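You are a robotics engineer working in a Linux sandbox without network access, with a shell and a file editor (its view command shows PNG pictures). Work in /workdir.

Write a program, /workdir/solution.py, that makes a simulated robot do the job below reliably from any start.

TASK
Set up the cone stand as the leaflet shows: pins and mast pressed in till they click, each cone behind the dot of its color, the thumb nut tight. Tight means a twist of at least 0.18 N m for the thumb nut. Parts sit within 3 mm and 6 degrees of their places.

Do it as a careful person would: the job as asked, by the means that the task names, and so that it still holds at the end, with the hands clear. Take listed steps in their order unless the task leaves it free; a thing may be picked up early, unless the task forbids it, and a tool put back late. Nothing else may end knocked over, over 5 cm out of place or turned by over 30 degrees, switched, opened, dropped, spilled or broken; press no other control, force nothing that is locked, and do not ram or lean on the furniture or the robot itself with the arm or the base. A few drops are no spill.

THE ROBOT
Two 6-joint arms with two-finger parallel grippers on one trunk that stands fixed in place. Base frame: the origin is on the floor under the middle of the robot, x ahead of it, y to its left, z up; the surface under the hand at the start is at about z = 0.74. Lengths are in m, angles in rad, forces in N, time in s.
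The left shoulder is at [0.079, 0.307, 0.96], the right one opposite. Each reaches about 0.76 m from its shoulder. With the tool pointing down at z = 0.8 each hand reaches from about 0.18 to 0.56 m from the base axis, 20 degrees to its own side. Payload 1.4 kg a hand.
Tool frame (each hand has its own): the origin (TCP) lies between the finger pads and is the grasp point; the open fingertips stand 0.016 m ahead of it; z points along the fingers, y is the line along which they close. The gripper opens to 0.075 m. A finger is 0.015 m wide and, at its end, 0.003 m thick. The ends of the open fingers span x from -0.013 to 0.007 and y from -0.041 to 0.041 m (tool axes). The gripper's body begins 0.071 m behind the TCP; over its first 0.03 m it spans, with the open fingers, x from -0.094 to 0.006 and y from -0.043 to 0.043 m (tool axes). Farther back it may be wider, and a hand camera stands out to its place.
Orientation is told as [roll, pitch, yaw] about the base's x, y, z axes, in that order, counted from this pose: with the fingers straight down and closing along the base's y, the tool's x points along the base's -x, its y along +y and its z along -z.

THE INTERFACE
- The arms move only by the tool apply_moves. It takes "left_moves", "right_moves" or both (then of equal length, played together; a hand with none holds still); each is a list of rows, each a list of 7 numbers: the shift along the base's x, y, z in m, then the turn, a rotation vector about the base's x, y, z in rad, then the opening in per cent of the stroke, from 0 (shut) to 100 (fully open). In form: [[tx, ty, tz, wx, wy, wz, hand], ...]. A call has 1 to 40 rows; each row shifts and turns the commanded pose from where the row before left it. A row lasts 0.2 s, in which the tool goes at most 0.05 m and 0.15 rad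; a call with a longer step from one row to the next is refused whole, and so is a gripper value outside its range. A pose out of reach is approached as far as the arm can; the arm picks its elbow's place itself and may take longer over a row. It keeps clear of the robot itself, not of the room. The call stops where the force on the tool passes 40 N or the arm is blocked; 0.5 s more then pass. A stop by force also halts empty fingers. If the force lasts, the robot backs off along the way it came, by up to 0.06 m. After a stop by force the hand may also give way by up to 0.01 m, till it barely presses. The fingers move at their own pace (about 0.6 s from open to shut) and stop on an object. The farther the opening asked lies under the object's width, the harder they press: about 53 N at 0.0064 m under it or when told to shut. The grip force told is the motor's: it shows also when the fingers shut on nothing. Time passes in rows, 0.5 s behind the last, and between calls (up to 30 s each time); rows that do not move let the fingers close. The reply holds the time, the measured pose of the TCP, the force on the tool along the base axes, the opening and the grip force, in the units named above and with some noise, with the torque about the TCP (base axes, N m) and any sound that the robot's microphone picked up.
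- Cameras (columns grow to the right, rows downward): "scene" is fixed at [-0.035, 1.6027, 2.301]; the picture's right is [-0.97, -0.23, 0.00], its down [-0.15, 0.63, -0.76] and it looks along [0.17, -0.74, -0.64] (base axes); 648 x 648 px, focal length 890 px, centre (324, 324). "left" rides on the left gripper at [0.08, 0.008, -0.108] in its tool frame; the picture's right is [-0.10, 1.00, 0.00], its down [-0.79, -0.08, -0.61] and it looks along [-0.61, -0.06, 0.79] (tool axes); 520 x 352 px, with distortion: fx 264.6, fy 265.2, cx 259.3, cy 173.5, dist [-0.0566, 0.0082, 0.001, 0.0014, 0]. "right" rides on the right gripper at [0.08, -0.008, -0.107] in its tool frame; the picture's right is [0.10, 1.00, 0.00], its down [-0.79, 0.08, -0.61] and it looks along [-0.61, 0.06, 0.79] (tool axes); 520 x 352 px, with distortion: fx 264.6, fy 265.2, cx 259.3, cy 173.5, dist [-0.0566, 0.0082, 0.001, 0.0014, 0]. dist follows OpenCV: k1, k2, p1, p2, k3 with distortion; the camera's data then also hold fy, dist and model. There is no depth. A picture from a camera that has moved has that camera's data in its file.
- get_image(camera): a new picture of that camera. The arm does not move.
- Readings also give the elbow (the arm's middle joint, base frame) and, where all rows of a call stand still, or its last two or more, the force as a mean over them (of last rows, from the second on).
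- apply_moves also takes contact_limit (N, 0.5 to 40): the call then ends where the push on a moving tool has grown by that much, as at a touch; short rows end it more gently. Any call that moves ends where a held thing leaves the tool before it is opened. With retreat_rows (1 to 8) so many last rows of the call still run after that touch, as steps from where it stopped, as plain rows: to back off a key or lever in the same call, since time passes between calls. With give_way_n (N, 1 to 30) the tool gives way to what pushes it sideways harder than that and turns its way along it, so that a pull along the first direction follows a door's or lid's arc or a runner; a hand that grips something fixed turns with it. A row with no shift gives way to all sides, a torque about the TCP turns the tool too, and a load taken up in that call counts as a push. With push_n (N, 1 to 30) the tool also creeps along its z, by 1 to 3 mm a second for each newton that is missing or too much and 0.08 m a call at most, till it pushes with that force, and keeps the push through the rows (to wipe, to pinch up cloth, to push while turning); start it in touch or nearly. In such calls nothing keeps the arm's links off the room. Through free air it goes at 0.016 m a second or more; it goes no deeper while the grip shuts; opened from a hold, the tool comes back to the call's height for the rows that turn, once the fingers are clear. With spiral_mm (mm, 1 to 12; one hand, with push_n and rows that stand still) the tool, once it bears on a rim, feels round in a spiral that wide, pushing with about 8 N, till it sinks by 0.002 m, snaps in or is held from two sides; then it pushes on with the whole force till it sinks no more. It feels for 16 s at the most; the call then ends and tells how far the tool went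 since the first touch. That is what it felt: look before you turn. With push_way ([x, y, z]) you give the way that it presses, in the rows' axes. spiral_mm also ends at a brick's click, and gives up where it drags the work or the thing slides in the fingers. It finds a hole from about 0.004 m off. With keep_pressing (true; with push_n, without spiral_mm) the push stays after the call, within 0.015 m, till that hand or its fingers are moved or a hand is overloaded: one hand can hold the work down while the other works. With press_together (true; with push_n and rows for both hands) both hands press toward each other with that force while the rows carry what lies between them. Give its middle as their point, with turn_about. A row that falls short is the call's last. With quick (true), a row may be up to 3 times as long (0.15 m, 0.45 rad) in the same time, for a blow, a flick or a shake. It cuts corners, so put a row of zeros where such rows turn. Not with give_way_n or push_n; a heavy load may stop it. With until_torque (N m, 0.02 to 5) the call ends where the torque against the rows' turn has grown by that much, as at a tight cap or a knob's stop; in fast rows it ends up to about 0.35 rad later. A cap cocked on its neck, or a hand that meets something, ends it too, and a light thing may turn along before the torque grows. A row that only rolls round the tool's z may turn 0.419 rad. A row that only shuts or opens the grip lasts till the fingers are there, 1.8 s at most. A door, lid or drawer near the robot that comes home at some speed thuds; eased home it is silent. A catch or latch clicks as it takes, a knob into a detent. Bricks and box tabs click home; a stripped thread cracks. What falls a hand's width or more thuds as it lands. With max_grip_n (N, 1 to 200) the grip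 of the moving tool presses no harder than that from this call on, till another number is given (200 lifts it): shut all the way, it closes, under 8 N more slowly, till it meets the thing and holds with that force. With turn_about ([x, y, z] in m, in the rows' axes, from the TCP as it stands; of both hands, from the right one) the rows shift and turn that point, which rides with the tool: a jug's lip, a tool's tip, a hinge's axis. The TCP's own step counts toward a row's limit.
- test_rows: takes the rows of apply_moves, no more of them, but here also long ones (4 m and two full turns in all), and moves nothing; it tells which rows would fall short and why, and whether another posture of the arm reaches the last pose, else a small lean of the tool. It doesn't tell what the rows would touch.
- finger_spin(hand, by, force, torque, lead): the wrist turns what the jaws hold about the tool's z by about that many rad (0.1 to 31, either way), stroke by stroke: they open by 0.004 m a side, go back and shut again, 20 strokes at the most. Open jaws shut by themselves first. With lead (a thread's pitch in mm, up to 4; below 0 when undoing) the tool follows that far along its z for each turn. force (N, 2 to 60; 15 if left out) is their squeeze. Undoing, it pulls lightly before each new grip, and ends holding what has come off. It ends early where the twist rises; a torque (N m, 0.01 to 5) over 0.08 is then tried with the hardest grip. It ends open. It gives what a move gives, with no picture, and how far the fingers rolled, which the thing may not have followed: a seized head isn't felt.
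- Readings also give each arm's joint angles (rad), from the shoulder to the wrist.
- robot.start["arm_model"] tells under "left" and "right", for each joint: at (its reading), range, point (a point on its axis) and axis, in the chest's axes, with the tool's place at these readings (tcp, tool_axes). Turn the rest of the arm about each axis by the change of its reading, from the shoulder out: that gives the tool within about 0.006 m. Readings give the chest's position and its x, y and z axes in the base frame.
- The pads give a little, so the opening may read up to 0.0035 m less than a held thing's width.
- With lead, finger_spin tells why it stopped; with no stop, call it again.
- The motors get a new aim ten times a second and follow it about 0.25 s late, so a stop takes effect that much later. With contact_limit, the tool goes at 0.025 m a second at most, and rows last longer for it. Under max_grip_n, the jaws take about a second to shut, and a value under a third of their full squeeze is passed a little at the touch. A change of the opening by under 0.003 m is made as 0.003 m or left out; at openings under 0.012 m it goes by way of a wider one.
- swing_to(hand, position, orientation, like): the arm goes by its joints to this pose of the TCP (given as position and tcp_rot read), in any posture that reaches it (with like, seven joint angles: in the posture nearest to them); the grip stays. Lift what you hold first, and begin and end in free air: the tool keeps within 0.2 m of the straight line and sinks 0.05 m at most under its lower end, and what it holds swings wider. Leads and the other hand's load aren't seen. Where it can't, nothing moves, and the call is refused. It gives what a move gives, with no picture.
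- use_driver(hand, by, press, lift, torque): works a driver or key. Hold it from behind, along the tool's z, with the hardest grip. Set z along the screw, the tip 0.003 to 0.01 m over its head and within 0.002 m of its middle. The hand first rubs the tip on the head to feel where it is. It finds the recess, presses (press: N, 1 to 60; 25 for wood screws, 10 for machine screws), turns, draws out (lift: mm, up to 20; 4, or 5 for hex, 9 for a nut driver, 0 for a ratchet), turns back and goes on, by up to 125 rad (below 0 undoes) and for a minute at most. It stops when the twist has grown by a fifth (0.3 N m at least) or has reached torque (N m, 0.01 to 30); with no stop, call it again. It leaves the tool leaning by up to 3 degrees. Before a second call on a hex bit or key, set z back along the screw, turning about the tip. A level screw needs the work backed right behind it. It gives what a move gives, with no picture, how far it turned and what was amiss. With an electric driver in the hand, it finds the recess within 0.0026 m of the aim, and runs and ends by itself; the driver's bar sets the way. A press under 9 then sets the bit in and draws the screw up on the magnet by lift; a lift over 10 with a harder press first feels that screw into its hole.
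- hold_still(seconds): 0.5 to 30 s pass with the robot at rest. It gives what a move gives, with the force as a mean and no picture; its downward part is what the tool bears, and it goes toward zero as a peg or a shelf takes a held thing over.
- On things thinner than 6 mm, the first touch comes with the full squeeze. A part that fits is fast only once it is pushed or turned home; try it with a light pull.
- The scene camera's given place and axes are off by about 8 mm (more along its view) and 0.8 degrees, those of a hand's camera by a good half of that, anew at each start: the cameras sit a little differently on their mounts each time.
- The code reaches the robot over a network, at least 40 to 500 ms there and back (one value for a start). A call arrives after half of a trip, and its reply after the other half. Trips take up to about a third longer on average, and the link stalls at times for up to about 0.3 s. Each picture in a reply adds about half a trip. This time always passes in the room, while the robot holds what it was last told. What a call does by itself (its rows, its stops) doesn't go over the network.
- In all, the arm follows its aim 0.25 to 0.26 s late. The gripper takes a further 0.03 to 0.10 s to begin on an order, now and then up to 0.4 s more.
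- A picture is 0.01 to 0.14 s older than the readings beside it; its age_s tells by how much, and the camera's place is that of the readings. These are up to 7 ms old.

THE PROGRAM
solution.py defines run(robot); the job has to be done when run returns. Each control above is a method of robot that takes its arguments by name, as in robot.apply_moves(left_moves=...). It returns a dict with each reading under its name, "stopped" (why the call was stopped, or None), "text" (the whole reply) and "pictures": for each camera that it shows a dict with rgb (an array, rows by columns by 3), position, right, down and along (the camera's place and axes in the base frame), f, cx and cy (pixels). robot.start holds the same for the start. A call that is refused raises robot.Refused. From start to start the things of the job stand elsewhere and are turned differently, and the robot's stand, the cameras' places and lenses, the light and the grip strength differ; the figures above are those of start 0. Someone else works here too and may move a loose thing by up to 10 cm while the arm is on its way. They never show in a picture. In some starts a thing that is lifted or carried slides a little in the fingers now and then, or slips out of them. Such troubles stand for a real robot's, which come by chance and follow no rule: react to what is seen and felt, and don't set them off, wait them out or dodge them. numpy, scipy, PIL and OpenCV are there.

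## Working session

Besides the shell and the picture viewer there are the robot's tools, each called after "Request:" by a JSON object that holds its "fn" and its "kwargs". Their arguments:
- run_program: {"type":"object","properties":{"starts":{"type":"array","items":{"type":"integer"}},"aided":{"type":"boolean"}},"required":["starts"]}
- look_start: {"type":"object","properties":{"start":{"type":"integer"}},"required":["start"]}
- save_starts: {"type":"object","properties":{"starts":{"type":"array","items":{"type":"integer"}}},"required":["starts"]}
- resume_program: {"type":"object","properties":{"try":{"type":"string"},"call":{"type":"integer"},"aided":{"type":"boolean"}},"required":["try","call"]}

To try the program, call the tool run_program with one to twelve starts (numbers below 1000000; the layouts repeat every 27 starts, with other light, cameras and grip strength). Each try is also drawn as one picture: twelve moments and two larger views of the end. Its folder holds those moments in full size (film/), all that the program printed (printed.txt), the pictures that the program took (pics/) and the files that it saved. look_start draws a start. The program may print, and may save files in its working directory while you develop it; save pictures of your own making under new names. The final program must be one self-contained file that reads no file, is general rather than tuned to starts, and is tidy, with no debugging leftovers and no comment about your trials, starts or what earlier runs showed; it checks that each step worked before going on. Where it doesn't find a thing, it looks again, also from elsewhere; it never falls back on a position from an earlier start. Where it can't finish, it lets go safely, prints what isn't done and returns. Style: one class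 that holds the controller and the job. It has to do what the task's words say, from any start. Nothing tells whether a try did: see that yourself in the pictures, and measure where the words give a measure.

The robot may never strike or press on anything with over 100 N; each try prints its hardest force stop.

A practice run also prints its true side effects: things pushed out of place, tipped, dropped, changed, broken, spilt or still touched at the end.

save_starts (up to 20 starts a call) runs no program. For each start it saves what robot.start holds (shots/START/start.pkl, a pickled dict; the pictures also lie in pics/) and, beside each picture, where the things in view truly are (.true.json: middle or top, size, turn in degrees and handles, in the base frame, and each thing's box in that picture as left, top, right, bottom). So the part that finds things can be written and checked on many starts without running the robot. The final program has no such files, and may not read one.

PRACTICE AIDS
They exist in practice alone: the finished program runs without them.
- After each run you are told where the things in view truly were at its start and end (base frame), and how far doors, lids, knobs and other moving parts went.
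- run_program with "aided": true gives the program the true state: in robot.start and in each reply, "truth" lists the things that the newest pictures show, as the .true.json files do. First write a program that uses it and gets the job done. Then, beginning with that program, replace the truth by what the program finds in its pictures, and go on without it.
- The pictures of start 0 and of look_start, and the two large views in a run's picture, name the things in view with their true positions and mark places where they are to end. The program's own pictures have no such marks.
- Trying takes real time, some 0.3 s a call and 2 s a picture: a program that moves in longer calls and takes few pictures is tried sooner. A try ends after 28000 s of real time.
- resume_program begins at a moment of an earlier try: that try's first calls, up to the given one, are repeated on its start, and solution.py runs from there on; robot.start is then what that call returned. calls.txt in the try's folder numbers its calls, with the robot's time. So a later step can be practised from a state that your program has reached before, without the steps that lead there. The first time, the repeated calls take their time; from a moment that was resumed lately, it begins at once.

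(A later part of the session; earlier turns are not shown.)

```bash
cd /workdir; cat src/g_job.py; cat sm.py lg.sh vw.py ed.py xl.py off.py
```

```text
    # ---- taking a part

    def grasp(self, plan):
        """Closes the fingers on a part, which they follow by sight on their way in; returns its grip."""
        part, hand, spec = plan.part, plan.hand, GRIPS[plan.part.kind]
        self.park(self.other(hand))
        self.open_to(hand, spec.wide)
        self.travel(hand, self.grasp_pose(part, plan.way) @ shift(z=-0.09))
        for back in (0.04, 0.0):
            self.sight(plan, 0.012)
            self.slide(hand, self.grasp_pose(part, plan.way) @ shift(z=-back))
        self.sight(plan, 0.005)
        for _ in range(2):
            goal = self.grasp_pose(part, plan.way)
            if norm(place_of(goal) - place_of(self.tool(hand))) > 2 * MM:
                self.follow(hand, [self.joints_for(hand, goal)] * 2)
        grip = inverse(self.tool(hand)) @ part.frame
        self.shut(hand, spec.force)
        if not 0.7 * spec.width < hand.opening < spec.width + 0.007:
            raise RuntimeError(f'the fingers did not close on the {part.kind}')
        return between_pads(part, grip)

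    def take(self, plan):
        part, hand = plan.part, plan.hand
        part.grip = part.hold = self.grasp(plan)
        part.hand, hand.load, part.parent, part.sightings = hand, part, None, 0
        self.slide(hand, shift(z=GRIPS[part.kind].lift) @ self.tool(hand), 0.007)
        self.measure(part)

    def sight(self, plan, reach):
        """Makes sure by a picture that the part is where it was, and that the grasp has room."""
        part, shot = plan.part, self.look(plan.hand)
        base = self.see_base(shot) if part.parent is self.base else None
        self.check_surroundings(shot)
        if base is not None:
            part.frame = base @ part.seat
        elif not self.relocate(part, shot, reach) and not (part.parent is self.base and reach < 0.01):
            self.forget(part)
            raise RuntimeError(f'the {part.kind} is not where it was')
        if self.taking(plan.hand, part, plan.way, *self.surroundings(part), least=0.01) == 0:
            raise RuntimeError(f'there is no room to take the {part.kind} that way')

    # ---- setting a part down

    def deliver(self, part, place):
        """Carries a held part to its place, fits it there and lets go."""
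        hand, eases = part.hand, self.settings(part.hand, part, part.grip, place)
        low, high = self.widest_stroke(eases) if part is self.nut and place.parent else (0, 0)
        angle = (high if high > low else max(eases, key=eases.get)) * DEG

        def goal(height=0.0, peck=(0, 0, 0)):
            return shift(*peck[:2], height) @ place_frame(place) @ spin(angle + peck[2]) @ inverse(part.grip)

        self.park(self.other(hand))
        self.travel(hand, next(goal(place.entry + rise) for rise in (0.035, 0.022, HOVER)
                               if rise == HOVER or joint_room(self.joints(hand, goal(place.entry + rise))) > 0.04))
        lookouts = self.lookouts(part, place, goal())
        self.measure(part, place, lookouts)
        for attempt, peck in enumerate(PECKS):
            if attempt % 3 == 0 or self.height(part, place) > place.entry - 4 * MM or self.astray(part, place):
                self.line_up(part, place, lambda: goal(place.entry + 3 * MM, peck), lookouts)
            self.work_down(part, place, goal(0.0, peck))
            if place.parent is None:
                break
            self.measure(part, place, lookouts)
            if self.height(part, place) < place.deep and not self.astray(part, place):
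                break
        else:
            raise RuntimeError(f'the {part.kind} does not go in')
        if place.parent is self.base and part.kind in ('pin', 'mast'):
            self.press_home(part, place, goal())
        elif high > low:
            self.park(self.other(hand))
            self.screw_down(part, place, low * DEG, high * DEG)
        self.release(part, place)
        self.confirm(part, hand, lookouts)

    def height(self, part, place):
        """How far a held part is above its seat."""
        return (self.tool(part.hand) @ part.grip)[2, 3] - place_frame(place)[2, 3]

    def astray(self, part, place):
        """Whether a held part is too far to the side to be in its place."""
        return norm((self.tool(part.hand) @ part.grip)[:2, 3] - place_frame(place)[:2, 3]) > 2 * MM + 2 * place.slack

    def line_up(self, part, place, wanted, lookouts):
        """Brings a held part exactly to where it is wanted, just above where it will touch."""
        hand = part.hand

        def off():
            miss = gap(wanted() @ part.grip, self.tool(hand) @ part.grip)
            return max(norm(miss[:2]) / place.slack, abs(miss[2]) / (3 * MM), norm(miss[3:]) / (1.5 * DEG))

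        for attempt in range(4):
            if norm(gap(wanted(), self.tool(hand))[:2]) > 0.03:
                self.travel(hand, shift(z=HOVER) @ wanted())
            for again in range(4):
                self.stroke(hand, wanted())
                self.note('    stroke', gap(wanted() @ part.grip, self.tool(hand) @ part.grip) * ((1000,) * 3 + (57,) * 3), 'sag', hand.sag * 1000, 'lag', hand.lag * 1000)
                if off() < 1 + again / 4:
                    break
            self.measure(part, place, lookouts)
            if off() < 1.8 + attempt / 3:
                return

    def work_down(self, part, place, goal):
        """Lowers a part as far as it goes, with a light shaking push where it sticks."""
        stalls = 0
        while True:
            before = self.height(part, place)
            aim = max(before - (0.008 if before > place.entry - 0.005 else 0.025), place.free - 3 * MM)
            self.press(part, shift(z=aim) @ goal, [1.5 * stalls] * (6 if stalls else 3), 0.8 * stalls)
            now = self.height(part, place)
            stalls = 0 if now < (before + aim) / 2 - MM else stalls + 1
            if now < place.free + 0.5 * MM or stalls > (1 if now > place.entry - 3 * MM else 3) or (
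                    stalls and self.astray(part, place)):
                return

    def press(self, part, goal, forces, wiggle=0.0):
        """Pushes a held part down, with one force a row."""
        self.bear(part.hand, goal, place_of(part.grip), [-UP * force for force in forces], wiggle)

    def press_home(self, part, place, goal):
        """Presses harder and harder till the part clicks."""
        self.clicked, last = False, 3
        for force in (9, 15, 20, 25, 30, 35, 40, 45, 50):
            self.press(part, shift(z=self.height(part, place) - MM) @ goal, np.linspace(last, force, 4)[1:])
            last = force
            if self.clicked:
                break
        self.press(part, shift(z=-MM) @ goal, np.linspace(last, 0, 3 + last // 8))
        if not self.clicked:
            raise RuntimeError(f'the {part.kind} did not click')

    def screw_down(self, nut, place, low, high):
        """Turns the nut clockwise, stroke by stroke, till it is tight."""
        hand, height, turned, free = nut.hand, place.free, 0.0, []

        def swing(start, end, push=0.0):
            """Turns the hand about the stud; returns the twist that it reads at the end."""
            angles = np.linspace(start, end, int(abs(end - start) / 0.12) + 2)
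            tools = [place_frame(place) @ shift(z=height) @ spin(angle) @ inverse(nut.grip) for angle in angles]
            path = [self.joints_for(hand, tool) for tool in tools[1:] + tools[-1:] * 2]
            self.follow(hand, path, [lead_for(hand.side, q, place_of(place_frame(place)), -UP * push) for q in path])
            lag = turn_of(self.tool(hand) @ inverse(tools[-1]))[2]
            self.note(f'    swing {start/DEG:.0f}->{end/DEG:.0f} h {height*1000:.1f} Tz {hand.torque[2]:.2f} lag {lag:.3f} open {hand.opening*1000:.1f}', (place_of(self.tool(hand)) - place_of(tools[-1])) * 1000)
            return (hand.torque[2] + lag * JOINT_STIFFNESS[5]) / 2

        def regrip(start, end, force):
            self.open_to(hand, GRIPS['nut'].width + 0.012)
            swing(start, end)
            self.shut(hand, force)
            self.check_hold(hand)

        while True:
            twist = swing(high, low, 3.0 if turned < 2 * math.pi else 0.0)
            turned += high - low
            height = max(0.0, place.free - PITCH * turned / (2 * math.pi))
            if height < 2.5 * MM and twist > np.median(free) + 0.1:
                break
            if turned > 2 * math.pi * (place.free / PITCH + 4):
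                raise RuntimeError('the nut does not get tight')
            free += [twist] * (height > 1.5 * MM)
            regrip(low, high, GRIPS['nut'].force)
        height, at, start = 0.0, low, min(high, low + 45 * DEG)
        for force in (28, 28, 34, 40, 48, 60):
            regrip(at, start, force)
            for at, before in zip(np.linspace(start, low, 4)[1:], np.linspace(start, low, 4)):
                if swing(before, at) - np.median(free) > TIGHT:
                    return
        raise RuntimeError('the nut does not get tight enough')

    def release(self, part, place):
        """Lets go of a part and backs off."""
        hand = part.hand
        self.open_to(hand, hand.opening + 0.014)
        part.hand = hand.load = None
        part.parent, part.seat, part.done = place.parent, place.seat, place.parent not in (None, self.rack)
        self.put(part, place_frame(place))
        self.slide(hand, self.tool(hand) @ shift(z=-0.05))

    def confirm(self, part, hand, lookouts):
        """Checks by sight that a part has stayed where it was put."""
        shots = [self.look(hand)]
        if not part.done:
            if not self.relocate(part, shots[0], 0.008):
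                self.forget(part)
            return
        if part is not self.nut:
            shots.append(self.look(self.other(hand)))
        self.anchor(shots, part.parent)
        fit = self.fit_resting(part, shots, 0.004)
        self.note('confirm', part.kind, [int(s.anchored) for s in shots], fit and round(fit.share, 2), fit and gap(part.frame, fit.frame) * ((1000,) * 3 + (57,) * 3))

    # ---- bringing the base within reach

    def base_goal(self):
        """Where the base can be pulled to, between the trays and on the table; None if it may stay."""
        start = self.base.frame
        rim = frame_lines(0 * UP, *BASE_HALF, (16, 8))[:, :3]
        trays = cv2.dilate(np.uint8(self.tray), np.ones((7, 7), np.uint8))
        for pull in np.arange(start[0, 3] - NEAR_ENOUGH + 0.035, 0.034, -0.005):
            for side in (0.0, 0.007, -0.007, 0.014, -0.014, 0.021, -0.021):
                goal = shift(-pull, side) @ start
                swept = np.vstack([carry(shift(-pull * share, side * share) @ start, rim) for share in (0.4, 0.7, 1)])
                front = carry(goal, line((-0.06, -0.13, 0), (-0.06, 0.13, 0), 20)[:, :3])
                if not on_map(trays, swept).any() and on_map(self.bare, front).mean() > 0.8:
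                    return goal
        return None

    def bring_base_near(self):
        """Pulls the base toward the robot if the arms could not reach over its mast."""
        while self.pulls < 4 and (goal := self.base_goal()) is not None:
            swept = [block(frame, *BASE_HALF, 0.0, TABLE, TABLE + 0.1)
                     for frame in (goal, shift(*(place_of(goal) + place_of(self.base.frame)) / 2) @ spin(heading(goal)))]
            loose = [part for part in self.parts if part.kind in ('holder', 'cone', 'bar', 'nut') and not part.done
                     and clearance(balls_at(part.frame, BALLS[part.kind]), swept) < 0.008]
            if loose:
                plan = self.spare_plan(loose[0], [], swept)
                self.take(plan)
                self.deliver(plan.part, plan.place)
            else:
                self.pull_base(goal)

    def pull_base(self, goal):
        handles = [self.socket] * (not self.mast.done) + [part for part in self.parts if part.done and part.kind != 'bar']
        move, plans = goal @ inverse(self.base.frame), []
        for handle in handles:
            for (name, _), (ease, way) in self.takings(handle).items():
                hand = self.hands[name == 'right']
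                if ease > 0 and joint_room(self.joints(hand, move @ self.grasp_pose(handle, way))) > 0.05:
                    plans.append(Record(part=handle, hand=hand, way=way, ease=ease - 3 * abs(handle.seat[1, 3])))
        if not plans:
            raise RuntimeError('the base cannot be pulled nearer')
        plan = max(plans, key=lambda plan: plan.ease)
        hand, before = plan.hand, self.base.frame
        self.grasp(plan)
        self.pulls += 1
        if norm(gap(before, self.base.frame)[:2]) < 0.01:
            start = self.tool(hand)
            try:
                self.drag(hand, move @ start)
            finally:
                self.state[30:32] += (place_of(self.tool(hand)) - place_of(start))[:2]
                self.put(self.base, shift(*self.state[30:32], TABLE) @ spin(self.state[32]))
        self.open_to(hand, GRIPS[plan.part.kind].wide)
        self.slide(hand, self.tool(hand) @ shift(z=-0.06))
        self.seek_base(hand)

    def drag(self, hand, goal):
        """Takes the tool to a pose level with it, pulling as hard as what it holds needs."""
        force, way = 6.0, unit((place_of(goal) - place_of(self.tool(hand))) * (1, 1, 0))
        while force < 36:
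            rest = (place_of(goal) - place_of(self.tool(hand))) @ way
            if rest < 0.006:
                break
            step = min(rest, 0.024)
            self.bear(hand, pose((step - rest) * way) @ goal, 0 * UP, [force * way] * 4)
            moved = rest - (place_of(goal) - place_of(self.tool(hand))) @ way
            self.note(f'    drag {force:.0f} rest {rest*1000:.1f} moved {moved*1000:.1f}', gap(goal, self.tool(hand)) * ((1000,) * 3 + (57,) * 3), hand.force)
            force += max(0.5, 4 * (1 - moved / step))
        rest = (place_of(goal) - place_of(self.tool(hand))) @ way
        self.bear(hand, pose(-(rest + force * GIVE) * way) @ goal, 0 * UP, np.outer(np.linspace(force, 0, 5), way))

    # ---- the job

    def places(self, kind):
        """The places for a kind that are still empty."""
        places = {
            'pin': [new_place(self.base, pose(hole - UP * 0.012), 12, 4, 8, 1, 0.6) for hole in HOLES],
            'holder': [new_place(self.base, pose(hole), 70, 0, 3, 1, 1.0) for hole in HOLES],
            'cone': [new_place(self.base, pose(hole + UP * 0.0035), 66, 0, 3, 1, 1.5, colour)
                     for hole, colour in zip(HOLES, self.colours)],
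            'mast': [new_place(self.base, pose(SOCKET - UP * 0.024), 24, 5, 15, 2, 0.6)],
            'bar': [new_place(self.mast, shift(z=0.162), 28, 0, 2.8, 2, 0.6)],
            'nut': [new_place(self.bar, shift(z=0.016), 12, 6.5, 9.2, 1, 0.6)]}[kind]
        return [place for place in places if not any(
            part.kind == kind and part.done and norm(place_of(part.frame) - place_of(place_frame(place))) < 0.02
            for part in self.parts)]

    def fit_next(self, kind):
        """Fits one more part of a kind, or moves one to where it can be taken better."""
        places = self.places(kind)
        held = next((hand.load for hand in self.hands if hand.load), None)
        if held is None:
            self.bring_base_near()
            plan = self.next_plan([part for part in self.parts if part.kind == kind and not part.done], places)
            if plan.ease < 0.2:
                plan = self.spare_plan(plan.part, [place for place in places if place.colour == plan.part.colour])
            self.take(plan)
            held, places = plan.part, [plan.place]
        options = [(max(self.settings(held.hand, held, held.grip, place).values()), place) for place in places
                   if held.kind == kind and (place.parent is None or place.colour == held.colour)]
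        ease, place = max(options, key=lambda option: option[0], default=(0, None))
        self.deliver(held, place if ease > 0 else self.spare_place(held))

    def check_hold(self, hand):
        """Raises if the hand's load has left the fingers."""
        part = hand.load
        if part is not None and hand.order == 0 and hand.opening < 0.6 * GRIPS[part.kind].width:
            part.frame = self.tool(hand) @ part.grip
            part.hand = hand.load = None
            self.forget(part)
            raise RuntimeError(f'the {part.kind} has left the fingers')

    def recover(self):
        """Frees both hands from whatever they touch, and looks for the base and for lost parts."""
        for hand in sorted(self.hands, key=lambda hand: hand.load is not None):
            self.stay(hand, 2)
            self.check_hold(hand)
            tool, room_at = self.tool(hand), self.gauge(hand)
            if hand.load is not None:
                ways = [shift(z=rise) @ tool for rise in (0.08, 0.05, 0.03)]
            else:
                self.open_to(hand, max(hand.opening + 0.012, 0.02))
                ways = [tool @ shift(z=-back) for back in (0.06, 0.03)]
            ways = [way for way in ways if joint_room(q := self.joints(hand, way)) > 0.02 and room_at(q) > room_at(hand.q)]
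            if ways and room_at(hand.q) < 0.02:
                self.slide(hand, ways[0], 0.007)
            if hand.load is None:
                self.park(hand)
        self.seek_base(min(self.hands, key=lambda hand: hand.load is not None))
        self.find_lost()

    def persist(self, step, *arguments):
        """Does a step; if it fails, recovers and does it again."""
        for attempt in range(ATTEMPTS):
            try:
                if attempt:
                    self.recover()
                return step(*arguments)
            except (RuntimeError, self.robot.Refused) as trouble:
                print(f'Trouble: {trouble}.')
        raise RuntimeError('a step keeps failing')

    def let_go(self):
        """Sets down what is held and takes both hands clear."""
        for hand in self.hands:
            if hand.load is not None:
                self.deliver(hand.load, self.spare_place(hand.load))
        for hand in self.hands:
            self.park(hand)

    def run(self):
        try:
            self.survey()
            for kind in ORDER:
                for _ in range(12):
                    if self.places(kind):
                        self.persist(self.fit_next, kind)
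                if self.places(kind):
                    raise RuntimeError(f'a {kind} cannot be fitted')
        except RuntimeError as trouble:
            print(f'Giving up: {trouble}.')
        try:
            self.persist(self.let_go)
        except RuntimeError:
            print('The hands could not be cleared.')
        missing = [part.kind for part in self.parts if part.kind in ORDER and not part.done]
        print('Not fitted: ' + ', '.join(missing) if missing else 'The cone stand is set up.')


def run(robot):
    ConeStand(robot).run()
import sys,re,glob
# one line per delivery: strokes, measures, presses; troubles in full
for run in sorted(sum([glob.glob(f'runs/{a}') for a in sys.argv[1:]],[]),key=lambda r:(r[5:8],int(r.split('start')[1]))):
    print('==',run[5:]);cur=None;out=[]
    def flush():
        global cur
        if cur: out.append(f"{cur['k']}@{cur['n']}:m{cur['m']}p{cur['p']}"+(f"w{cur['w']}" if cur['w'] else '')+cur['e'])
        cur=None
    lastpress=False
    for l in open(run+'/log.txt'):
        m=re.match(r'\[(\d+) t(\d+)\] *(.*)',l)
        if not m: continue
        n,t,x=m.groups()
        if x.startswith('GRASP'): flush();w=x.split();cur=dict(k=w[1][:4]+('L' if 'left' in w else 'R')+w[w.index('lean')+1],n=n,m=0,p=0,w=0,e='')
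        elif x.startswith('DELIVER') and not cur: cur=dict(k='+'+x.split()[1][:4],n=n,m=0,p=0,w=0,e='')
        if x.startswith('DELIVER') and 'None' in x: cur['e']+='>ground'
        if cur and x.startswith('measure'): cur['m']+=1;cur['p']+=lastpress
        if cur and x.startswith('swing'): cur['w']+=1
        if not x.startswith(('wide','fit','>>')): lastpress=x.startswith('press')
        if x.startswith(('TROUBLE','CRASH')) and 'Stop()' not in x: flush();out.append(f"\n   !{n} t{t} "+re.sub(r"RuntimeError|'|; the commanded pose is now the measured one|:\d+",'',x[8:])[:170]+'\n  ')
        if x.startswith('>>') and 'heard' in x and 'snap' not in x: out.append(f'<{n} {x[3:40]}>')
    flush();print('  ',' '.join(out),'end t',t)
lg () 
{ 
    awk -v a=$2 -v b=$3 '{n=substr($1,2)+0} n>=a&&n<=b' runs/$1/log.txt | grep -v -e stroke | cut -c1-${4:-190}
}
from off import *
# vw.py RUN "[calls]" scale radius z : held part (red, as believed before the measure) in the shots taken at these calls
run=sys.argv[1];L=load(run)['shots'];s=from_cp(f'runs/{run}/cp_01_pin.pkl');ims=[]
sc=float(sys.argv[3]) if len(sys.argv)>3 else 1;rad=int(sys.argv[4]) if len(sys.argv)>4 else 0;z=float(sys.argv[5])/1000 if len(sys.argv)>5 else 0
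sel=eval(sys.argv[2])
for r in L:
    if r['n'] not in sel: continue
    sh=at_shot(s,r);items=[];c=carry(s.tool(sh.hand),(0,0,0))
    for p in s.parts:
        if p.hand: items.append((s.tool(p.hand)@p.grip,OUTLINES[p.kind],(0,0,255)));c=carry(items[-1][0],UP*z)
        elif p.frame is not None and not rad and carry(inverse(sh.camera),place_of(p.frame))[2]>.03 and p.kind in r['tag']: items.append((p.frame,outline_of(p),(0,255,0)))
    m=draw(sh,items,sc,(*project(sh,c),rad) if rad else None);cv2.putText(m,f"{r['n']} {r['hand']} {r['tag']}",(4,16),0,.5,(0,255,255),1);ims.append(m)
mont(ims,'v/a.png',int(sys.argv[6]) if len(sys.argv)>6 else 3)
import re
def sub(path, old, new):
    t=open(path).read(); assert t.count(old)==1, (t.count(old), old[:60]); open(path,'w').write(t.replace(old,new))
def method(path, name, new):
    """replace a def (method or function) up to the next def/comment at the same indentation"""
    t=open(path).read(); m=re.search(r'^( *)(@staticmethod\n *)?def '+name+r'\(', t, re.M); ind=m.group(1)
    e=re.compile(r'\n\n+(?= {0,%d}\S)'%len(ind)).search(t, m.end()); end=e.start() if e else len(t.rstrip('\n'))
    if not new: end=e.end()
    open(path,'w').write(t[:m.start()]+new.strip('\n')+t[end:])
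A,B,C,D,E_,F,G=['src/'+n+'.py' for n in 'a_geo b_vis c_parts d_ctl e_see f_plan g_job'.split()]
LIMIT = 430
import pickle,json,glob,sys,time,__main__
open('/workdir/v/all.py','w').write(''.join(open(f).read() for f in sorted(glob.glob('/workdir/src/[a-z]_*.py'))));exec(compile(open('/workdir/v/all.py').read(),'/workdir/v/all.py','exec'))
from shots import load
from mont import mont
np.set_printoptions(precision=1, suppress=True, linewidth=170)
def show(f): return f'{place_of(f)*1000} yaw {heading(f)/DEG:.1f} tilt {tilt_of(f)/DEG:.1f}'
def stand(run):
    class R: start=pickle.load(open(f'shots/{int(run.split("start")[1])%27}/start.pkl','rb'))
    return ConeStand(R)
def toshot(s,r,keep=False):
    h=s.hands[r['hand']=='right']
    if not keep: s.state=r['state'].copy(); h.mount=r['mount']
    h.q=r['q'];h.opening=r['opening']
    sh=make_shot(dict(rgb=r['rgb'],f=r['f'][0],fy=r['f'][1],cx=r['c'][0],cy=r['c'][1],dist=r['lens']),np.eye(4));sh.hand=h;sh.q=r['q'];sh.opening=r['opening'];o=s.other(h);oq=r.get('oq');oq=s.joints(o,r['other']) if oq is None else oq;o.q=oq;o.opening=r.get('oo',.075);sh.other=(o,oq,o.opening);s.mark_gripper(sh);sh.rec=r
    return sh
def draw(sh,items,sc=2,crop=None,hidden=None):
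    m=cv2.resize(sh.rgb[...,::-1].copy(),None,fx=sc,fy=sc,interpolation=cv2.INTER_CUBIC)
    for frame,outline,col in items:
        _,px,_,_=trace(sh,frame,outline)
        for p,v in zip(px,in_view(sh,px,hidden)):
            if v: cv2.circle(m,tuple(np.int32((p+.5)*sc-.5+.5)),1,col,-1) if sc>2.5 else m.__setitem__((int((p[1]+.5)*sc),int((p[0]+.5)*sc)),col)
    if crop is not None:
        u,v,r=crop;M=np.float32([[1,0,-(u-r)*sc],[0,1,-(v-r)*sc]]).round();m=cv2.warpAffine(m,M,(int(2*r*sc),int(2*r*sc)))
    return m
KINDS = {'spool pin': 'pin', 'square mast': 'mast', 'cone holder': 'holder', 'thread guide bar': 'bar', 'thumb nut': 'nut'}
def tparts(truth):
    out=[]
    for t in truth or ():
        kind='cone' if t['name'].endswith('thread cone') else KINDS.get(t['name'])
        if kind:
            p=Part(kind,t['name'].split()[0] if kind=='cone' else None);p.frame=shift(*t['centre'])@spin((t['yaw']+90)*DEG)@shift(z=-t['size'][2]/2);p.tilt=t['tilt'];out.append(p)
    return out
def residuals(sh,frame,outline,hidden=None,reach=3):
    pts,px,n,sd=trace(sh,frame,outline);o,c=find_edges(sh,px,n,sd,reach);v=in_view(sh,px,hidden)&(c>.08)
    d=carry(inverse(sh.camera),pts)[:,2]
    return carry(inverse(frame),pts)[v]*1000,(o*d/265*1000)[v],(n)[v]
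import os
def survey_runs(): return [r for r in sorted(os.listdir('runs')) if r[:3] in('017','018','019') and os.path.getsize(f'runs/{r}/log.pkl')>3e6]
def load_survey(run,tags=('first','high','survey')):
    s=stand(run);L=load(run)['shots'];last=[r for r in L if r['tag']=='low'][0]
    s.state=last['state'].copy();s.colours=['yellow','green','red','blue'];s.put(s.base,shift(*s.state[30:32],TABLE)@spin(s.state[32]))
    for r in L: s.hands[r['hand']=='right'].mount=r['mount']
    shots=[toshot(s,r,True) for r in L if r['tag'] in tags]
    for h in s.hands: h.cream=np.median([np.median(sample(sh.smooth,px)[in_view(sh,px)],0) for sh in shots if sh.hand is h for px in[project(sh,carry(s.base.frame,PLAIN))] if in_view(sh,px).sum()>8],0)
    T={}
    for r in L:
        for t in r['truth']: T[t['name'],tuple(np.round(t['centre'][:2],2))]=t
    b=[t for t in T.values() if 'stand base' in t['name']][0]
    G=s.base.frame@inverse(shift(*b['centre'][:2],TABLE)@spin((b['yaw']+90)*DEG))
    P=tparts(T.values())
    for p in P: p.frame=G@p.frame
    return s,shots,P
def true_things(k):
    T={}
    for c in('scene','left','right'):
        for th in json.load(open(f'shots/{k}/pics/000_{c}.true.json'))['things']: T[(th['name'],tuple(th['centre']))]=th
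    return list(T.values())
def true_stand(k):
    s=stand(f'start{k}');T=true_things(k);P=tparts(T);s.colours=['yellow','green','red','blue'];s.ceiling=TRAY
    b=[t for t in T if 'stand base' in t['name']][0];s.put(s.base,shift(*b['centre'][:2],TABLE)@spin((b['yaw']+90)*DEG))
    pins=sorted([place_of(p.frame) for p in P if p.kind=='pin'],key=lambda p:p[1]);d=pins[-1]-pins[0]
    s.put(s.rack,shift(*np.mean(pins,0)[:2],TRAY)@spin(math.atan2(-d[0],d[1])))
    for p in s.lost():
        c=[q for q in P if q.kind==p.kind and q.colour==p.colour]
        if c: P.remove(c[0]);f=c[0].frame;s.put(p,f@spin(wrap(heading(f),math.pi)-heading(f)))
        else: s.parts.remove(p)
    for h in s.hands: h.q=s.joints(h,hand_pose((0.24,-0.45*h.side,1.03),-0.6*h.side,20*DEG));h.aim=h.read=s.tool(h)
    return s
def load_sv(k):
    s=stand(f'start{k}');s.__dict__.update(pickle.load(open(f'v/sv_start{k}.pkl','rb')));s.ceiling=TRAY
    for h in s.hands: h.q=s.joints(h,hand_pose((0.24,-0.45*h.side,1.03),-0.6*h.side,20*DEG));h.aim=h.read=s.tool(h)
    return s
def topmap(s,sc=1):
    m=np.zeros(s.bare.shape+(3,),np.uint8);m[s.bare]=(90,140,170);m[s.tray]=(150,120,100)
    pts=np.c_[CELLS.reshape(-1,2)]
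    for b in s.blocks():
        x,y,yaw,hx,hy,r,lo,hi=b;d=pts-(x,y)
        ins=np.hypot(np.maximum(abs(d@(math.cos(yaw),math.sin(yaw)))-hx,0),np.maximum(abs(d@(-math.sin(yaw),math.cos(yaw)))-hy,0))<=r
        ins=ins.reshape(m.shape[:2]);m[ins]=m[ins]*.4+np.array((255,255,255) if hi<.77 and hy>.14 else (0,0,200))*.6
    return cv2.resize(m[::-1,::-1],None,fx=sc,fy=sc,interpolation=cv2.INTER_NEAREST)
__main__.Part=Part
import types
sys.modules['partmod']=types.ModuleType('partmod');sys.modules['partmod'].Part=Part
def from_cp(path):
    s=stand(path.split('/')[1]);s.__dict__.update(pickle.load(open(path,'rb')));return s
def at_shot(s,r):
    s.state=r['state'].copy()
    for h,m in zip(s.hands,r['mounts']): h.mount=m;h.load=None
    for p,d in zip(s.parts,r['parts']):
        p.frame,p.seat,p.grip,p.done=d['frame'],d['seat'],d['grip'],d['done'];p.hold=d.get('hold',p.grip);p.sightings=getattr(p,'sightings',0);p.parent=None if d['parent'] is None else s.parts[d['parent']]
        p.hand=d['hand'] and s.hands[d['hand']=='right']
        if p.hand: p.hand.load=p
    sh=toshot(s,r);sh.hand.cream=r['cream'];return sh
```

```bash
cd /workdir; ls runs | tail -30; python3 sm.py '024_*'; ls runs/024_start2 | head -50; ls runs/024_start2/pics | wc -l
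```

```text
018_start19
018_start2
018_start21
018_start23
018_start26
018_start3
018_start5
018_start6
018_start9
019_start1
019_start2
020_start2
021_start2
021_start5
021_start9
022_start2
023_start1
023_start10
023_start13
023_start2
024_start0
024_start1
024_start10
024_start12
024_start13
024_start14
024_start16
024_start2
024_start7
024_start8
== 024_start0
   sockR10@65:m0p0 pinL25@83:m6p1 pinL25@131:m9p2 pinL25@194:m5p1 pinR32@235:m20p7 holdL20@331:m4p1 holdL12@362:m5p1 holdR12@398:m4p1 holdR35@428:m0p0 
   !439 t650 (the fingers did not close on the holder) [fit_next, take, grasp, grasp]
   holdR35@447:m4p1 coneR15@478:m5p1 coneR15@512:m4p1 coneR15@541:m5p1 coneR15@575:m1p0 
   !591 t911 (the base does not show where it was) [fit_next, deliver, deliver, measure, measure]
   +cone@598:m1p0 
   !607 t945 (the base does not show where it was) [fit_next, deliver, deliver, line_up, measure, measure]
   +cone@615:m0p0 
   !620 t978 (the base does not show where it was) [fit_next, deliver, deliver, measure, measure]
   +cone@627:m0p0 
   !632 t1006 (the base does not show where it was) [fit_next, deliver, deliver, measure, measure]
   end t 1006
== 024_start1
   sockR20@65:m0p0 
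   !79 t151 (the right arm was stopped: stopped in row 5 (right hand): the arm was blocked) [fit_next, bring_base_near, pull_base, pull_base, drag, bear, follow, send]
   sockR10@87:m0p0 pinL38@107:m9p2 
   !158 t276 (the left arm was stopped: stopped in row 3 (left hand): the arm was blocked) [fit_next, deliver, deliver, press_home, press, press, bear, follow, send]
   +pin@166:m4p1 pinL38@195:m5p1 
   !230 t407 (the left arm was stopped: stopped in row 3 (left hand): the arm was blocked) [fit_next, deliver, deliver, press_home, press, press, bear, follow, send]
   +pin@238:m5p1 
   !267 t479 (the left arm was stopped: stopped in row 3 (left hand): the arm was blocked) [fit_next, deliver, deliver, press_home, press, press, bear, follow, send]
   +pin@275:m5p1 
   !306 t556 (the left arm was stopped: stopped in row 3 (left hand): the arm was blocked) [fit_next, deliver, deliver, press_home, press, press, bear, follow, send]
   end t 556
== 024_start2
   pinL25@65:m4p1 pinL25@97:m8p2 pinL25@146:m5p1 pinL25@184:m5p1 holdL20@221:m4p1 holdL12@251:m4p1 holdL12@283:m4p1 holdL12@314:m4p1 coneR42@345:m0p0 
   !349 t577 (the cone has been moved) [fit_next, take, grasp, grasp, sight, check_surroundings]
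   coneR42@361:m4p1 coneR30@389:m4p1 coneR23@419:m7p2 coneR15@468:m2p0 
   !487 t824 (the base does not show where it was) [fit_next, deliver, deliver, line_up, measure, measure]
   +cone@495:m6p2 mastL18@529:m4p1 barL23@569:m0p0 
   !577 t976 (there is no room to take the bar that way) [fit_next, take, grasp, grasp, sight]
   barL15@585:m4p0>ground barL30@612:m42p8 
   !900 t1563 (the bar does not show in the fingers) [fit_next, deliver, deliver, line_up, measure, measure]
   +bar@908:m29p8 end t 1901
== 024_start7
   sockR10@65:m0p0 pinL32@85:m4p1 pinL25@119:m5p1 pinL25@160:m4p1 pinR25@196:m4p1 holdL20@229:m4p1 holdL12@259:m0p0 
   !268 t458 (the fingers did not close on the holder) [fit_next, take, grasp, grasp]
   holdL12@276:m4p0 
   !307 t518 (the base does not show where it was) [fit_next, deliver, deliver, measure, measure]
   +hold@315:m3p0 
   !338 t575 (the base does not show where it was) [fit_next, deliver, deliver, measure, measure]
   +hold@346:m2p0 
   !362 t624 (the base does not show where it was) [fit_next, deliver, deliver, measure, measure]
   +hold@370:m2p0 
   !386 t671 (the base does not show where it was) [fit_next, deliver, deliver, measure, measure]
   end t 671
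== 024_start8
   pinL25@67:m4p1 pinL25@104:m5p1 
   !141 t254 (the left arm was stopped: stopped in row 3 (left hand): the force on the tool passed its limit at 40 N (the readings are from after the stop)) [fit_next, deliver, delive
   <147 heard: pop> +pin@149:m14p4 pinL25@224:m0p0 
   !228 t400 (the nut has been moved) [fit_next, take, grasp, grasp, sight, check_surroundings]
   pinL25@241:m1p0 
   !257 t449 (the base does not show where it was) [fit_next, deliver, deliver, measure, measure]
   +pin@264:m45p11 
   !469 t781 (the pin does not go in) [fit_next, deliver, deliver]
   +pin@477:m48p11 
   !707 t1156 (the pin does not go in) [fit_next, deliver, deliver]
   end t 1156
== 024_start10
   pinL25@65:m5p1 pinL25@102:m4p1 pinL25@139:m6p1 pinL25@186:m4p1 holdL12@221:m4p1 holdL12@252:m4p1 holdL12@283:m4p1 holdR3@315:m4p1 coneR30@349:m5p1 coneR15@386:m5p1 coneR15@420:m5p1 coneR15@452:m4p1 mastL25@483:m19p4 barR40@629:m29p7 
   !833 t1476 (the bar does not show in the fingers) [fit_next, deliver, deliver, measure, measure]
   +bar@841:m1p0 
   !848 t1520 ("a pose is out of the right arms reach") [fit_next, deliver, deliver, line_up, travel, joints_for]
   +bar@855:m3p0>ground <982 heard: thud> barL35@871:m15p3 nutL44@985:m0p0 
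   !989 t1812 (the nut is not where it was) [fit_next, take, grasp, grasp, sight]
   nutL44@1000:m1p0 
   !1015 t1858 (the bar does not show where it was) [fit_next, deliver, deliver, measure, measure]
   +nut@1022:m0p0 
   !1027 t1892 (the bar does not show where it was) [fit_next, deliver, deliver, measure, measure]
   end t 1892
== 024_start12
   holdL12@65:m3p0>ground sockL35@85:m0p0 pinL25@105:m4p1 pinL25@140:m5p1 pinL25@179:m7p2 pinL25@228:m8p2 holdL28@276:m4p1 holdL12@308:m4p1 holdL12@339:m4p1 holdL20@367:m5p1 coneR30@401:m4p1 coneR15@430:m4p1 coneR15@458:m4p1 coneR15@486:m4p1 mastL31@515:m24p8 
   !682 t1049 (the left arm was stopped: stopped in row 1 (left hand): the arm was blocked) [fit_next, deliver, deliver, press_home, press, press, bear, follow, send]
   <688 heard: pop> +mast@690:m28p11 
   !881 t1325 (the mast does not go in) [fit_next, deliver, deliver]
   +mast@889:m4p1 
   !927 t1403 (the left arm was stopped: stopped in row 3 (left hand): the arm was blocked) [fit_next, deliver, deliver, press_home, press, press, bear, follow, send]
   +mast@935:m6p2 
   !985 t1493 (the left arm was stopped: stopped in row 3 (left hand): the arm was blocked) [fit_next, deliver, deliver, press_home, press, press, bear, follow, send]
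   +mast@993:m8p2 barR15@1056:m0p0 
   !1067 t1620 (the fingers did not close on the bar) [fit_next, take, grasp, grasp]
   end t 1620
== 024_start13
   holdL28@69:m3p0>ground sockR41@88:m0p0 pinL32@112:m7p1 pinL25@159:m4p1 pinL25@193:m6p2 pinL25@235:m4p1 holdL20@266:m5p1 holdL12@299:m4p1 holdL12@330:m4p0 
   !359 t595 (the base does not show where it was) [fit_next, deliver, deliver, measure, measure]
   +hold@367:m2p0 
   !382 t641 (the base does not show where it was) [fit_next, deliver, deliver, measure, measure]
   +hold@390:m2p0 
   !406 t688 (the base does not show where it was) [fit_next, deliver, deliver, measure, measure]
   +hold@414:m2p0 
   !429 t734 (the base does not show where it was) [fit_next, deliver, deliver, measure, measure]
   +hold@437:m2p0 
   !454 t783 (the base does not show where it was) [fit_next, deliver, deliver, measure, measure]
   end t 783
== 024_start14
   <88 heard: thud> barR15@69:m3p0>ground 
   !90 t154 TypeError("NoneType object is not subscriptable") [fit_next, bring_base_near, balls_at, carry]
   
   !90 t154 aceback (most recent call last):
   end t 154
== 024_start16
   pinL25@65:m4p1 pinL25@103:m4p1 pinL25@136:m5p1 pinL25@175:m4p1 holdL12@211:m4p1 holdL28@240:m0p0 
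   !250 t468 (the fingers did not close on the holder) [fit_next, take, grasp, grasp]
   holdL28@258:m5p1 holdR46@292:m5p1 holdL46@329:m3p0 
   !356 t671 (the base does not show where it was) [fit_next, deliver, deliver, measure, measure]
   +hold@364:m2p0 
   !379 t725 (the base does not show where it was) [fit_next, deliver, deliver, measure, measure]
   +hold@387:m3p1 coneR30@410:m4p1 coneR23@442:m6p1 coneR15@479:m5p1 coneR15@512:m4p1 <607 heard: pop> <608 heard: thud> mastL25@544:m8p2 
   !609 t1139 (the left arm was stopped: out of reach) [fit_next, deliver, deliver, release, slide, follow, send]
   
   !617 t1159 ValueError(max() iterable argument is empty) [fit_next, next_plan]
   end t 1159
calls.txt
cp_01_pin.pkl
cp_02_pin.pkl
cp_03_pin.pkl
cp_04_pin.pkl
cp_05_holder.pkl
cp_06_holder.pkl
cp_07_holder.pkl
cp_08_holder.pkl
cp_09_cone.pkl
cp_10_cone.pkl
cp_11_cone.pkl
cp_12_cone.pkl
cp_13_mast.pkl
cp_14_bar.pkl
cp_15_bar.pkl
film
film.png
log.pkl
log.txt
pics
printed.txt
solution.py
904
```

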